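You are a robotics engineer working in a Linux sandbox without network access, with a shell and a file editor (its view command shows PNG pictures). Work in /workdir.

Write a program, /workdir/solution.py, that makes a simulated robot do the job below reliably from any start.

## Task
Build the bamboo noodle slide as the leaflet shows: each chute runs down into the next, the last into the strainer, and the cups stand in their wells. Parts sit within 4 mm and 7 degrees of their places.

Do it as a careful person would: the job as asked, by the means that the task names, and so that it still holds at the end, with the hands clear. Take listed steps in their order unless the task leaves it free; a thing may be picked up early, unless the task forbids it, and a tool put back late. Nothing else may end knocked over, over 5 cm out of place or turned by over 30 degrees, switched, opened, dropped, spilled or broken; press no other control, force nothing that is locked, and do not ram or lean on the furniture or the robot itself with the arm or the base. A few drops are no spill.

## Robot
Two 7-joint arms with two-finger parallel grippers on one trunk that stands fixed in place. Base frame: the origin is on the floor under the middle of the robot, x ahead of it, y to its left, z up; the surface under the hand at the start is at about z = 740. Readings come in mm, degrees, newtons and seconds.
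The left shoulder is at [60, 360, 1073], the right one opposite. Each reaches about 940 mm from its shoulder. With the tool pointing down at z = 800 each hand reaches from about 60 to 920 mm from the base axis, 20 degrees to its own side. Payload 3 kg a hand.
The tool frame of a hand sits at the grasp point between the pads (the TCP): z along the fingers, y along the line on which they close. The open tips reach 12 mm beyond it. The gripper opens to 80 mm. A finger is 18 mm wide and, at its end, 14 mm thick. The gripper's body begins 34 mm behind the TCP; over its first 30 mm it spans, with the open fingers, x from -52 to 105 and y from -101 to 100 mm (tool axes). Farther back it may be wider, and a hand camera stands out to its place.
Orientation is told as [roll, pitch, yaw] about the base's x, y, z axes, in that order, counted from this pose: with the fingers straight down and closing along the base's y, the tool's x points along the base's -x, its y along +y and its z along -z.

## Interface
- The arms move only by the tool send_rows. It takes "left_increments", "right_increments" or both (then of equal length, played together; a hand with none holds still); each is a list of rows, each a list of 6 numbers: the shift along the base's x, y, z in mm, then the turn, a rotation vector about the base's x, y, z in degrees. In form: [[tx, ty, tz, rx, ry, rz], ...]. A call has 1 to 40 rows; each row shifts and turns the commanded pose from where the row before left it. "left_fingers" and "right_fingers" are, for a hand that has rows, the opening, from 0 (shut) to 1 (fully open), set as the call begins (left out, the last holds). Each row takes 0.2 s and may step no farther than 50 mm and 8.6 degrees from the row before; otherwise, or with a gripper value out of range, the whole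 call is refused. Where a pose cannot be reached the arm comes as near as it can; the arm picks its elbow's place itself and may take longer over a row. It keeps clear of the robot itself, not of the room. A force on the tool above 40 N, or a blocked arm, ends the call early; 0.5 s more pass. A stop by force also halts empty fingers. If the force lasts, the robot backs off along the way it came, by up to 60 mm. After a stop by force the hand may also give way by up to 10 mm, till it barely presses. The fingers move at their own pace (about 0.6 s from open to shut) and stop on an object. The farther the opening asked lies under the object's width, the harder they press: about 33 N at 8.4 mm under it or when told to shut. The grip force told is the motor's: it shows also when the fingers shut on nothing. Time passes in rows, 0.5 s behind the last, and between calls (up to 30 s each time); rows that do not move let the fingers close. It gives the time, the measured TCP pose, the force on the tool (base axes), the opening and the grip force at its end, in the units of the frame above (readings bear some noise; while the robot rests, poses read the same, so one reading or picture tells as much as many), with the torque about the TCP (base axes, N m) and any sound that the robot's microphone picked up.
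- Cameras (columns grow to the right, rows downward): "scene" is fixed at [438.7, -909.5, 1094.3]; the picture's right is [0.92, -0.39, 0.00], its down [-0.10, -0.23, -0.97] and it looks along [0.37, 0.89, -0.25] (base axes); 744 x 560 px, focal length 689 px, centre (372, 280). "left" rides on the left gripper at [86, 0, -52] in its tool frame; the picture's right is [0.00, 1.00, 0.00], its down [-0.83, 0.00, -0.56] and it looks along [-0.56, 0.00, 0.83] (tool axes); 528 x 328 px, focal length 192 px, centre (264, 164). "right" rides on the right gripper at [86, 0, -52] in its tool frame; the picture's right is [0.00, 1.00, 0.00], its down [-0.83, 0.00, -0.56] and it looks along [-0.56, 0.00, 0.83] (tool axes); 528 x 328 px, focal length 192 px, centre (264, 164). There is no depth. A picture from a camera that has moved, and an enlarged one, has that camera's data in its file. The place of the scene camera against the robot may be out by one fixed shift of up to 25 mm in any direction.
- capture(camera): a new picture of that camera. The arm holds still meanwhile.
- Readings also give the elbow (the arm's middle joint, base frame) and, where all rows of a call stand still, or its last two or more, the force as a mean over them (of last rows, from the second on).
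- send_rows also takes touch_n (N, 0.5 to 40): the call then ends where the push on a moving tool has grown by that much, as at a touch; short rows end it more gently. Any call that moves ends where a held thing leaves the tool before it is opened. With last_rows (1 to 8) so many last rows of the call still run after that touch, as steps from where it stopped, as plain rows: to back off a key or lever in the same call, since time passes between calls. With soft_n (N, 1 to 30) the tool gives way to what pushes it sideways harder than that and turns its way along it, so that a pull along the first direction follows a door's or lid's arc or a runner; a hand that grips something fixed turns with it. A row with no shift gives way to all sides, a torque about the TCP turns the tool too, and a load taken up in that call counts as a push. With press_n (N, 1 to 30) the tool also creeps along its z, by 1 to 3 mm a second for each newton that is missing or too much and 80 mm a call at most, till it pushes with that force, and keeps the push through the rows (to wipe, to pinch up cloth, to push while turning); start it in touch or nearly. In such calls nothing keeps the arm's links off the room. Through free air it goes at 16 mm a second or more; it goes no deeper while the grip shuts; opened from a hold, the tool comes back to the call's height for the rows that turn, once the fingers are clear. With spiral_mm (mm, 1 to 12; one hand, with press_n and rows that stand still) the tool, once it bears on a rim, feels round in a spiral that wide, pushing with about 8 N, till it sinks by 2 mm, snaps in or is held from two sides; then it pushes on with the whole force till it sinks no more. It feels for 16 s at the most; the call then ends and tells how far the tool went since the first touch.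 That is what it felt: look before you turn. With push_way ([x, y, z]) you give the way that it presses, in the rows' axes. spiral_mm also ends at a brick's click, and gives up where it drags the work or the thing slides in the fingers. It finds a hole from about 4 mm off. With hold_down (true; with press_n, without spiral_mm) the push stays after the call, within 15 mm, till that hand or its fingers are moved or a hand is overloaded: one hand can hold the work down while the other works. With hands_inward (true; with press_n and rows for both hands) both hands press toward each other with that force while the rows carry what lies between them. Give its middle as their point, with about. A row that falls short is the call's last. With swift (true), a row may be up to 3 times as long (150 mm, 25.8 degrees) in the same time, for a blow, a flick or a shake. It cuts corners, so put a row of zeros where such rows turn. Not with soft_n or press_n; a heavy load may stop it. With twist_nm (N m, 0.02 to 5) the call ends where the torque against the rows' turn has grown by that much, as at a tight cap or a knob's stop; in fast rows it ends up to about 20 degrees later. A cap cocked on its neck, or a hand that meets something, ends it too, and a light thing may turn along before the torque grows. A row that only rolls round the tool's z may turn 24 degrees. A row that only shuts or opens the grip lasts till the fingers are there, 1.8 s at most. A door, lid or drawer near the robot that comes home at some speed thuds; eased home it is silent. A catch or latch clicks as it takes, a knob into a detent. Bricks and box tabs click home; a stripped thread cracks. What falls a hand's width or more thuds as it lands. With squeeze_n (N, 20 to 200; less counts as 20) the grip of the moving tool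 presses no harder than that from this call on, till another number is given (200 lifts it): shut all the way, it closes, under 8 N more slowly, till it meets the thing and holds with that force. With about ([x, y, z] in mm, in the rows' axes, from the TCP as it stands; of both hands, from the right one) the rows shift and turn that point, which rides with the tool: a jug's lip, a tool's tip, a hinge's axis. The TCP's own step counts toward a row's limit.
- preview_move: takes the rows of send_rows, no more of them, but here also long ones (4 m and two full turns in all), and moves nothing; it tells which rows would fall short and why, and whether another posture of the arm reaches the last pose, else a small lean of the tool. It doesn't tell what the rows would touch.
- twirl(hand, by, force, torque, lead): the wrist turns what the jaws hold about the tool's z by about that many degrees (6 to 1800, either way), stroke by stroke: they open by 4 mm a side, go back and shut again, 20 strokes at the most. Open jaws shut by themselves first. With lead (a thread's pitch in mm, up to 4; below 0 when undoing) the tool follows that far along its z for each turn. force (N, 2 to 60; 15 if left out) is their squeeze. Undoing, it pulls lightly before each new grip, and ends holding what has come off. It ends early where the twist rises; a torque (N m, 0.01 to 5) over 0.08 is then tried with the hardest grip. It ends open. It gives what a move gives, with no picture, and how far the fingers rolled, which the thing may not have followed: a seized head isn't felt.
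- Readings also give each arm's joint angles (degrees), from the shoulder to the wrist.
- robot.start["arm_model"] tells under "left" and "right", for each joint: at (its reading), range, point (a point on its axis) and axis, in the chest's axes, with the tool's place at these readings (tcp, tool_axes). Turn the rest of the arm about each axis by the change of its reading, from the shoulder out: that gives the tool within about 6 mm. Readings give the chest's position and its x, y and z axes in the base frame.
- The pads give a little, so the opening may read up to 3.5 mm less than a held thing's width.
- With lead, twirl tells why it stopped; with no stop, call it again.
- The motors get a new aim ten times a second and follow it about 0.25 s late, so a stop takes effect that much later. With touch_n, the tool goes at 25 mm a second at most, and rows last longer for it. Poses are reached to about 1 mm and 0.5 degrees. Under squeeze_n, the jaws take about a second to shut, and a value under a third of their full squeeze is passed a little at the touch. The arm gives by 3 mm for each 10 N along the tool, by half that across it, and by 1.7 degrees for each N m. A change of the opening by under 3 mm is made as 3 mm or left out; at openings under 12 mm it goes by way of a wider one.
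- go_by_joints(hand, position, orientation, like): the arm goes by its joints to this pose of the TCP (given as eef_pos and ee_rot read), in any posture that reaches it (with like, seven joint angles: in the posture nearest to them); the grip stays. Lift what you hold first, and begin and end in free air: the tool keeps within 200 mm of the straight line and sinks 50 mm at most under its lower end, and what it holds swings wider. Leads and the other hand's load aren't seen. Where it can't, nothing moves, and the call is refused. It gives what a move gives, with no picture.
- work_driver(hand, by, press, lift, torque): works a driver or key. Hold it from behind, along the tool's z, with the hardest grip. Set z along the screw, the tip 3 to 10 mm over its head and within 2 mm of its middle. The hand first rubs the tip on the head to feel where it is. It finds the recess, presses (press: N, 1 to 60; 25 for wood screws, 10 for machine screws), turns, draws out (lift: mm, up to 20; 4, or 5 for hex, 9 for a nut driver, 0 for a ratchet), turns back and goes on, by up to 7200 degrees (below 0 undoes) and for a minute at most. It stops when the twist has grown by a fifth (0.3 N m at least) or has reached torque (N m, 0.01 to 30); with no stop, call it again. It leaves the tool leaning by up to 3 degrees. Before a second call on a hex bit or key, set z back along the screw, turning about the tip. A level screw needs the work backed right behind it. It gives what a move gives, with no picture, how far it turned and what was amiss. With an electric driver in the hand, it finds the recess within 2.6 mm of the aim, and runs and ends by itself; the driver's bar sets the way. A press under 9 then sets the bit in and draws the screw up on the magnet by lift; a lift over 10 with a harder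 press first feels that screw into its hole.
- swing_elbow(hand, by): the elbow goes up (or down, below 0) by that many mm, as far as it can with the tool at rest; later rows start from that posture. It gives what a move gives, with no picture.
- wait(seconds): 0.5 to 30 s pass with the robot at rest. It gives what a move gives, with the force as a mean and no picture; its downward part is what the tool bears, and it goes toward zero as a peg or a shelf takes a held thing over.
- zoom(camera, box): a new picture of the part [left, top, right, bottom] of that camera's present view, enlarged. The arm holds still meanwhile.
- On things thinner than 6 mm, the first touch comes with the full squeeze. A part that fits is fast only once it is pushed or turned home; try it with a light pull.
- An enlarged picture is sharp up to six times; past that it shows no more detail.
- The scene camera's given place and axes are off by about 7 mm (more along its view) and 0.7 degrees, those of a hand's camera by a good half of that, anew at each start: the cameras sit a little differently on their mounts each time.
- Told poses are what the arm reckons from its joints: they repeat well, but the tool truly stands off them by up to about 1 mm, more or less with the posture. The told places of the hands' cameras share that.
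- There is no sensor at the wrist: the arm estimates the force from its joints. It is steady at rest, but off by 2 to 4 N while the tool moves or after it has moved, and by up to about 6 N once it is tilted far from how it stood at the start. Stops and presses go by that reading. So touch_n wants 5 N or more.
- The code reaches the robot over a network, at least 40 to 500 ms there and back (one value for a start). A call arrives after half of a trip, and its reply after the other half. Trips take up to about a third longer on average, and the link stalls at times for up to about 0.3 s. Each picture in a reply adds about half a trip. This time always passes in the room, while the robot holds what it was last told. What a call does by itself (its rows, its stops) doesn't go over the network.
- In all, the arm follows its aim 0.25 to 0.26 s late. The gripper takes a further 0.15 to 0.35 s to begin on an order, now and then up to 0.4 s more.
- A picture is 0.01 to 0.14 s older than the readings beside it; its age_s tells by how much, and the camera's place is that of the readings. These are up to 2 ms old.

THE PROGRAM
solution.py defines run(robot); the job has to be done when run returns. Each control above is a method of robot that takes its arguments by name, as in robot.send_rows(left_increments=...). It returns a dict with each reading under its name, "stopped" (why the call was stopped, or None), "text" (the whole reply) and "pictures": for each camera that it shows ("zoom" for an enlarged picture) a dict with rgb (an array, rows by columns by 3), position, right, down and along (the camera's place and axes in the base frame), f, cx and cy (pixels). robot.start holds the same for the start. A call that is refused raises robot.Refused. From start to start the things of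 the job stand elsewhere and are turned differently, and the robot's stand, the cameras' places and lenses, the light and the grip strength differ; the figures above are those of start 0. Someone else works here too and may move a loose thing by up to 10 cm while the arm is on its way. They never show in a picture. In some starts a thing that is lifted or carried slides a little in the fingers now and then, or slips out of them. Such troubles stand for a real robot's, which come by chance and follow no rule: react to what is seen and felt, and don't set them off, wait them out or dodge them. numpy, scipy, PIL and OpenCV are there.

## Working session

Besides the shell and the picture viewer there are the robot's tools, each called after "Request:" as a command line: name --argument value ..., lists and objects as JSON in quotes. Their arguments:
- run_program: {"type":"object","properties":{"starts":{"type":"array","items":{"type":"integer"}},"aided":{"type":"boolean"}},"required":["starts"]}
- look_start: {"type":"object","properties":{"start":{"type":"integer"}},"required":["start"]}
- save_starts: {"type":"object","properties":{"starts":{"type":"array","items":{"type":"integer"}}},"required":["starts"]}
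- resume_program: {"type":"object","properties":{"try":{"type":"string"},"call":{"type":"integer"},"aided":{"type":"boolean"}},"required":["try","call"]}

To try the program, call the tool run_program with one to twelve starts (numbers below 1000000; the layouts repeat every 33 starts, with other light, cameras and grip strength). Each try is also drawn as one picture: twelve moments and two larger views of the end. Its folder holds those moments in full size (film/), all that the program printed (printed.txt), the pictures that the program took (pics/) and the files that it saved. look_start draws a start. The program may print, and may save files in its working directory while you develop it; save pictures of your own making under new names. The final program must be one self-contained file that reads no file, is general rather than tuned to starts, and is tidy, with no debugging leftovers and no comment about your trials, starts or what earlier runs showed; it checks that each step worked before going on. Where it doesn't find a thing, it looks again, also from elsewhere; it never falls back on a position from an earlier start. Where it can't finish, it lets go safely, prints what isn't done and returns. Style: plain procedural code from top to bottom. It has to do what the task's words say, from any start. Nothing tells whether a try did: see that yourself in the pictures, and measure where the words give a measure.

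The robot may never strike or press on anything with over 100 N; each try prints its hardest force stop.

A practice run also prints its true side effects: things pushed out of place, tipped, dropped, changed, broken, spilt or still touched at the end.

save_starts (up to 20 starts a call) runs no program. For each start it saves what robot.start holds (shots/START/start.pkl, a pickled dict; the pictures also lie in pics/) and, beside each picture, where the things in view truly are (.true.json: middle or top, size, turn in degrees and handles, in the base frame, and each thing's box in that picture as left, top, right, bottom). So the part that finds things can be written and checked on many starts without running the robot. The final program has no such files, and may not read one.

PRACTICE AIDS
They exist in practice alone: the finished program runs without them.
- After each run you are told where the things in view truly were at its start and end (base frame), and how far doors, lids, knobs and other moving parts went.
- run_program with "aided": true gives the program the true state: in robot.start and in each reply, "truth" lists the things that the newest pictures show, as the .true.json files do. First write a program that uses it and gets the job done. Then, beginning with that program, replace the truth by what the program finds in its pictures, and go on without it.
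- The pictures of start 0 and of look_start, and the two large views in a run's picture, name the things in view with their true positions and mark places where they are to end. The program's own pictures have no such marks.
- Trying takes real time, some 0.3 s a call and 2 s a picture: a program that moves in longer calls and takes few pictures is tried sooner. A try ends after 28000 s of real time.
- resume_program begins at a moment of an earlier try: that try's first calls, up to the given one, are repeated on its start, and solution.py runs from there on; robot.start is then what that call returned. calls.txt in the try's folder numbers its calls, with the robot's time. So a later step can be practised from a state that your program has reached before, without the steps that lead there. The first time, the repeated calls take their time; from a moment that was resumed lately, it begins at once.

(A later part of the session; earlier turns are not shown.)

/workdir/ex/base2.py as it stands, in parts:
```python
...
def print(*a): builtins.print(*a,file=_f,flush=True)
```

View /workdir/start0/pics/000_scene.png

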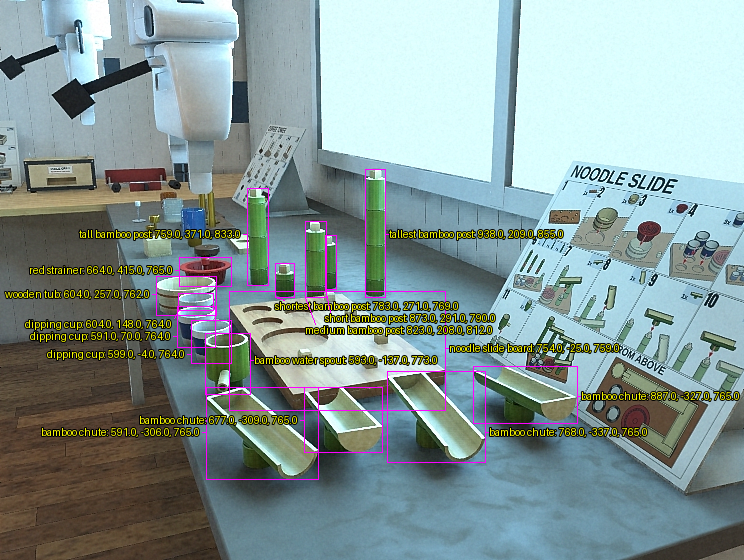

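```bash
cd /workdir && cat showlog.py montage.py && python3 -c "
import pickle
L=pickle.load(open('runs/006_start1/log.pkl','rb'))
for i,e in enumerate(L): 
    p=list(e[1]['pictures'].items())[0]; print(i,e[0],e[1]['camera'],p[0],p[1]['rgb'].shape,round(p[1]['f']),[round(x) for x in p[1]['position']])
print(L[0][1].keys()); print(L[0][2].keys()); print(L[0][1]['truth'][:2])
"; cat ex/e3.py; python3 -c "
import pickle
s=pickle.load(open('shots/0/start.pkl','rb')); print(s.keys()); import pprint; pprint.pprint(s['arm_model'],width=200)"
```

```text
import pickle,sys
from PIL import Image
from montage import montage
L=pickle.load(open(sys.argv[1]+'/log.pkl','rb'))
tags=sys.argv[5:]
fs=[];lb=[]
for i,e in enumerate(L):
    if any(e[0].startswith(t) for t in tags):
        for k,c in e[1]['pictures'].items():
            Image.fromarray(c['rgb']).save(f'/tmp/l{i}.png'); fs.append(f'/tmp/l{i}.png'); lb.append(f'{i} {e[0]}')
montage(fs,sys.argv[2],int(sys.argv[3]),float(sys.argv[4]),lb)
import sys
from PIL import Image, ImageDraw
def montage(files,out,cols,scale=1.0,labels=None):
    ims=[Image.open(f).convert('RGB') for f in files]
    ims=[i.resize((int(i.width*scale),int(i.height*scale)),Image.LANCZOS) for i in ims]
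    w=max(i.width for i in ims);h=max(i.height for i in ims)
    rows=(len(ims)+cols-1)//cols
    M=Image.new('RGB',(w*cols,h*rows))
    for k,i in enumerate(ims):
        M.paste(i,((k%cols)*w,(k//cols)*h))
        ImageDraw.Draw(M).text(((k%cols)*w+3,(k//cols)*h+3),labels[k] if labels else files[k][-34:],fill=(255,255,0))
    M.save(out)
if __name__=='__main__':
    montage(sys.argv[4:],sys.argv[1],int(sys.argv[2]),float(sys.argv[3]))
0 wide left left (328, 528, 3) 192 [614, 330, 1112]
1 board left zoom (328, 528, 3) 497 [614, 330, 1112]
2 wide right right (328, 528, 3) 192 [554, -330, 1091]
3 board right zoom (328, 528, 3) 519 [554, -330, 1091]
4 wide left left (328, 528, 3) 192 [519, 40, 1112]
5 board left zoom (328, 528, 3) 504 [519, 40, 1112]
6 wide right right (328, 528, 3) 192 [686, -415, 1072]
7 board right zoom (328, 528, 3) 619 [686, -415, 1072]
8 wide left left (328, 528, 3) 192 [698, 364, 1089]
9 board left zoom (328, 528, 3) 646 [698, 364, 1089]
10 wide right right (328, 528, 3) 192 [521, -73, 1072]
11 board right zoom (328, 528, 3) 485 [521, -73, 1072]
12 wide left left (328, 528, 3) 192 [809, 221, 1146]
13 board left zoom (328, 528, 3) 534 [809, 221, 1146]
14 wide right right (328, 528, 3) 192 [808, -241, 1088]
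15 board right zoom (328, 528, 3) 458 [808, -241, 1088]
16 wide scene scene (560, 744, 3) 769 [373, -1111, 1391]
17 board scene zoom (560, 744, 3) 2859 [373, -1111, 1391]
dict_keys(['stopped', 'text', 'taken', 'truth', 'pictures', 'camera'])
dict_keys(['stopped', 'text', 'time', 'left_eef_pos', 'left_ee_rot', 'left_force', 'left_moment', 'left_opening', 'left_grasp_force', 'left_joint angles', 'left_elbow', 'right_eef_pos', 'right_ee_rot', 'right_force', 'right_moment', 'right_opening', 'right_grasp_force', 'right_joint angles', 'right_elbow', "left joints allow a turn about the tool's z of", "right joints allow a turn about the tool's z of", 'chest position', 'chest axes', 'truth'])
[{'name': 'noodle slide board', 'centre': [794.0, -16.0, 759.0], 'size': [380.0, 197.0, 38.0], 'yaw': -91.0, 'tilt': 0, 'foot_top_z': [740.0, 778.0]}, {'name': 'shortest bamboo post', 'centre': [720.0, 252.0, 769.0], 'size': [34.0, 34.0, 58.0], 'yaw': -85.0, 'tilt': 0, 'foot_top_z': [740.0, 798.0]}]
def run(robot):
    init(robot); t=time.time()
    B=[t for t in robot.start['truth'] if 'board' in t['name']][0]['centre']
    l,r=CMD['left'].copy(),CMD['right'].copy(); l[2]=r[2]=1070
    go(left=l,right=r)
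    for l,r in [((700,330,1060,0,0,0),(640,-330,1040,0,0,0)),((590,90,1060,0,0,35),(700,-330,1020,0,0,80)),((720,270,1060,0,-15,-75),(600,-110,1020,0,0,-25)),((760,200,1060,30,-5,-170),(760,-220,1000,30,5,170))]:
        go(left=l,right=r)
        for h in ('left','right'):
            snap(h,'wide'); zoom_at(h,B,130,'board')
    go(left=(450,450,1100,0,0,0),right=(450,-450,1100,0,0,0))
    snap('scene','wide'); zoom_at('scene',B,130,'board')
    print(time.time()-t)
    dump()
dict_keys(['stopped', 'text', 'time', 'left_eef_pos', 'left_ee_rot', 'left_force', 'left_moment', 'left_opening', 'left_grasp_force', 'left_joint angles', 'left_elbow', 'right_eef_pos', 'right_ee_rot', 'right_force', 'right_moment', 'right_opening', 'right_grasp_force', 'right_joint angles', 'right_elbow', 'chest position', 'chest axes', 'pictures', 'arm_model'])
{'left': {'at': [11.34, -18.69, 8.32, 139.11, 3.05, 59.4, 17.66],
          'axis': [[0.0, 0.0, -1.0], [0.1967, 0.9805, 0.0], [0.3141, -0.063, -0.9473], [0.3291, 0.9432, 0.0464], [-0.8204, 0.2612, 0.5087], [0.3038, 0.9527, 0.0006], [-0.0005, -0.0005, 1.0]],
          'point': [[60.0, 360.0, 0.0], [60.0, 360.0, 0.0], [-39.3, 379.9, 299.3], [34.2, 353.0, 325.5], [387.8, 235.7, 201.1], [387.8, 235.7, 201.1], [471.7, 209.1, 94.1]],
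          'range': [[-164.0, 164.0], [-99.0, 99.0], [-164.0, 164.0], [6.0, 174.0], [-164.0, 164.0], [-33.0, 179.0], [-209.0, 119.0]],
          'slides': [False, False, False, False, False, False, False],
          'tcp': [471.8, 209.1, -5.9],
          'tool_axes': [[-1.0, 0.0005, -0.0005], [0.0005, 1.0, 0.0005], [0.0005, 0.0005, -1.0]]},
 'right': {'at': [5.49, -5.97, 4.38, 132.91, 0.56, 53.04, 9.51],
           'axis': [[0.0, 0.0, 1.0], [-0.0957, 0.9954, 0.0], [-0.1035, -0.0099, 0.9946], [-0.1711, 0.9852, -0.0079], [0.7881, 0.132, -0.6013], [-0.1653, 0.9862, -0.0001], [-0.0001, -0.0001, -1.0]],
           'point': [[60.0, -360.0, 0.0], [60.0, -360.0, 0.0], [27.3, -363.1, 314.3], [108.1, -349.0, 322.8], [459.5, -289.3, 157.9], [459.5, -289.3, 157.9], [546.3, -274.8, 50.9]],
           'range': [[-164.0, 164.0], [-99.0, 99.0], [-164.0, 164.0], [6.0, 174.0], [-164.0, 164.0], [-33.0, 179.0], [-209.0, 119.0]],
           'slides': [False, False, False, False, False, False, False],
           'tcp': [546.3, -274.8, -49.1],
           'tool_axes': [[-1.0, -0.0001, 0.0001], [-0.0001, 1.0, -0.0001], [-0.0001, -0.0001, -1.0]]}}
```

```bash
cd /workdir && python3 showlog.py runs/006_start1 /tmp/m.png 3 1 wide && python3 showlog.py runs/006_start8 /tmp/m2.png 3 1 wide
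```

```text
(no output)
```

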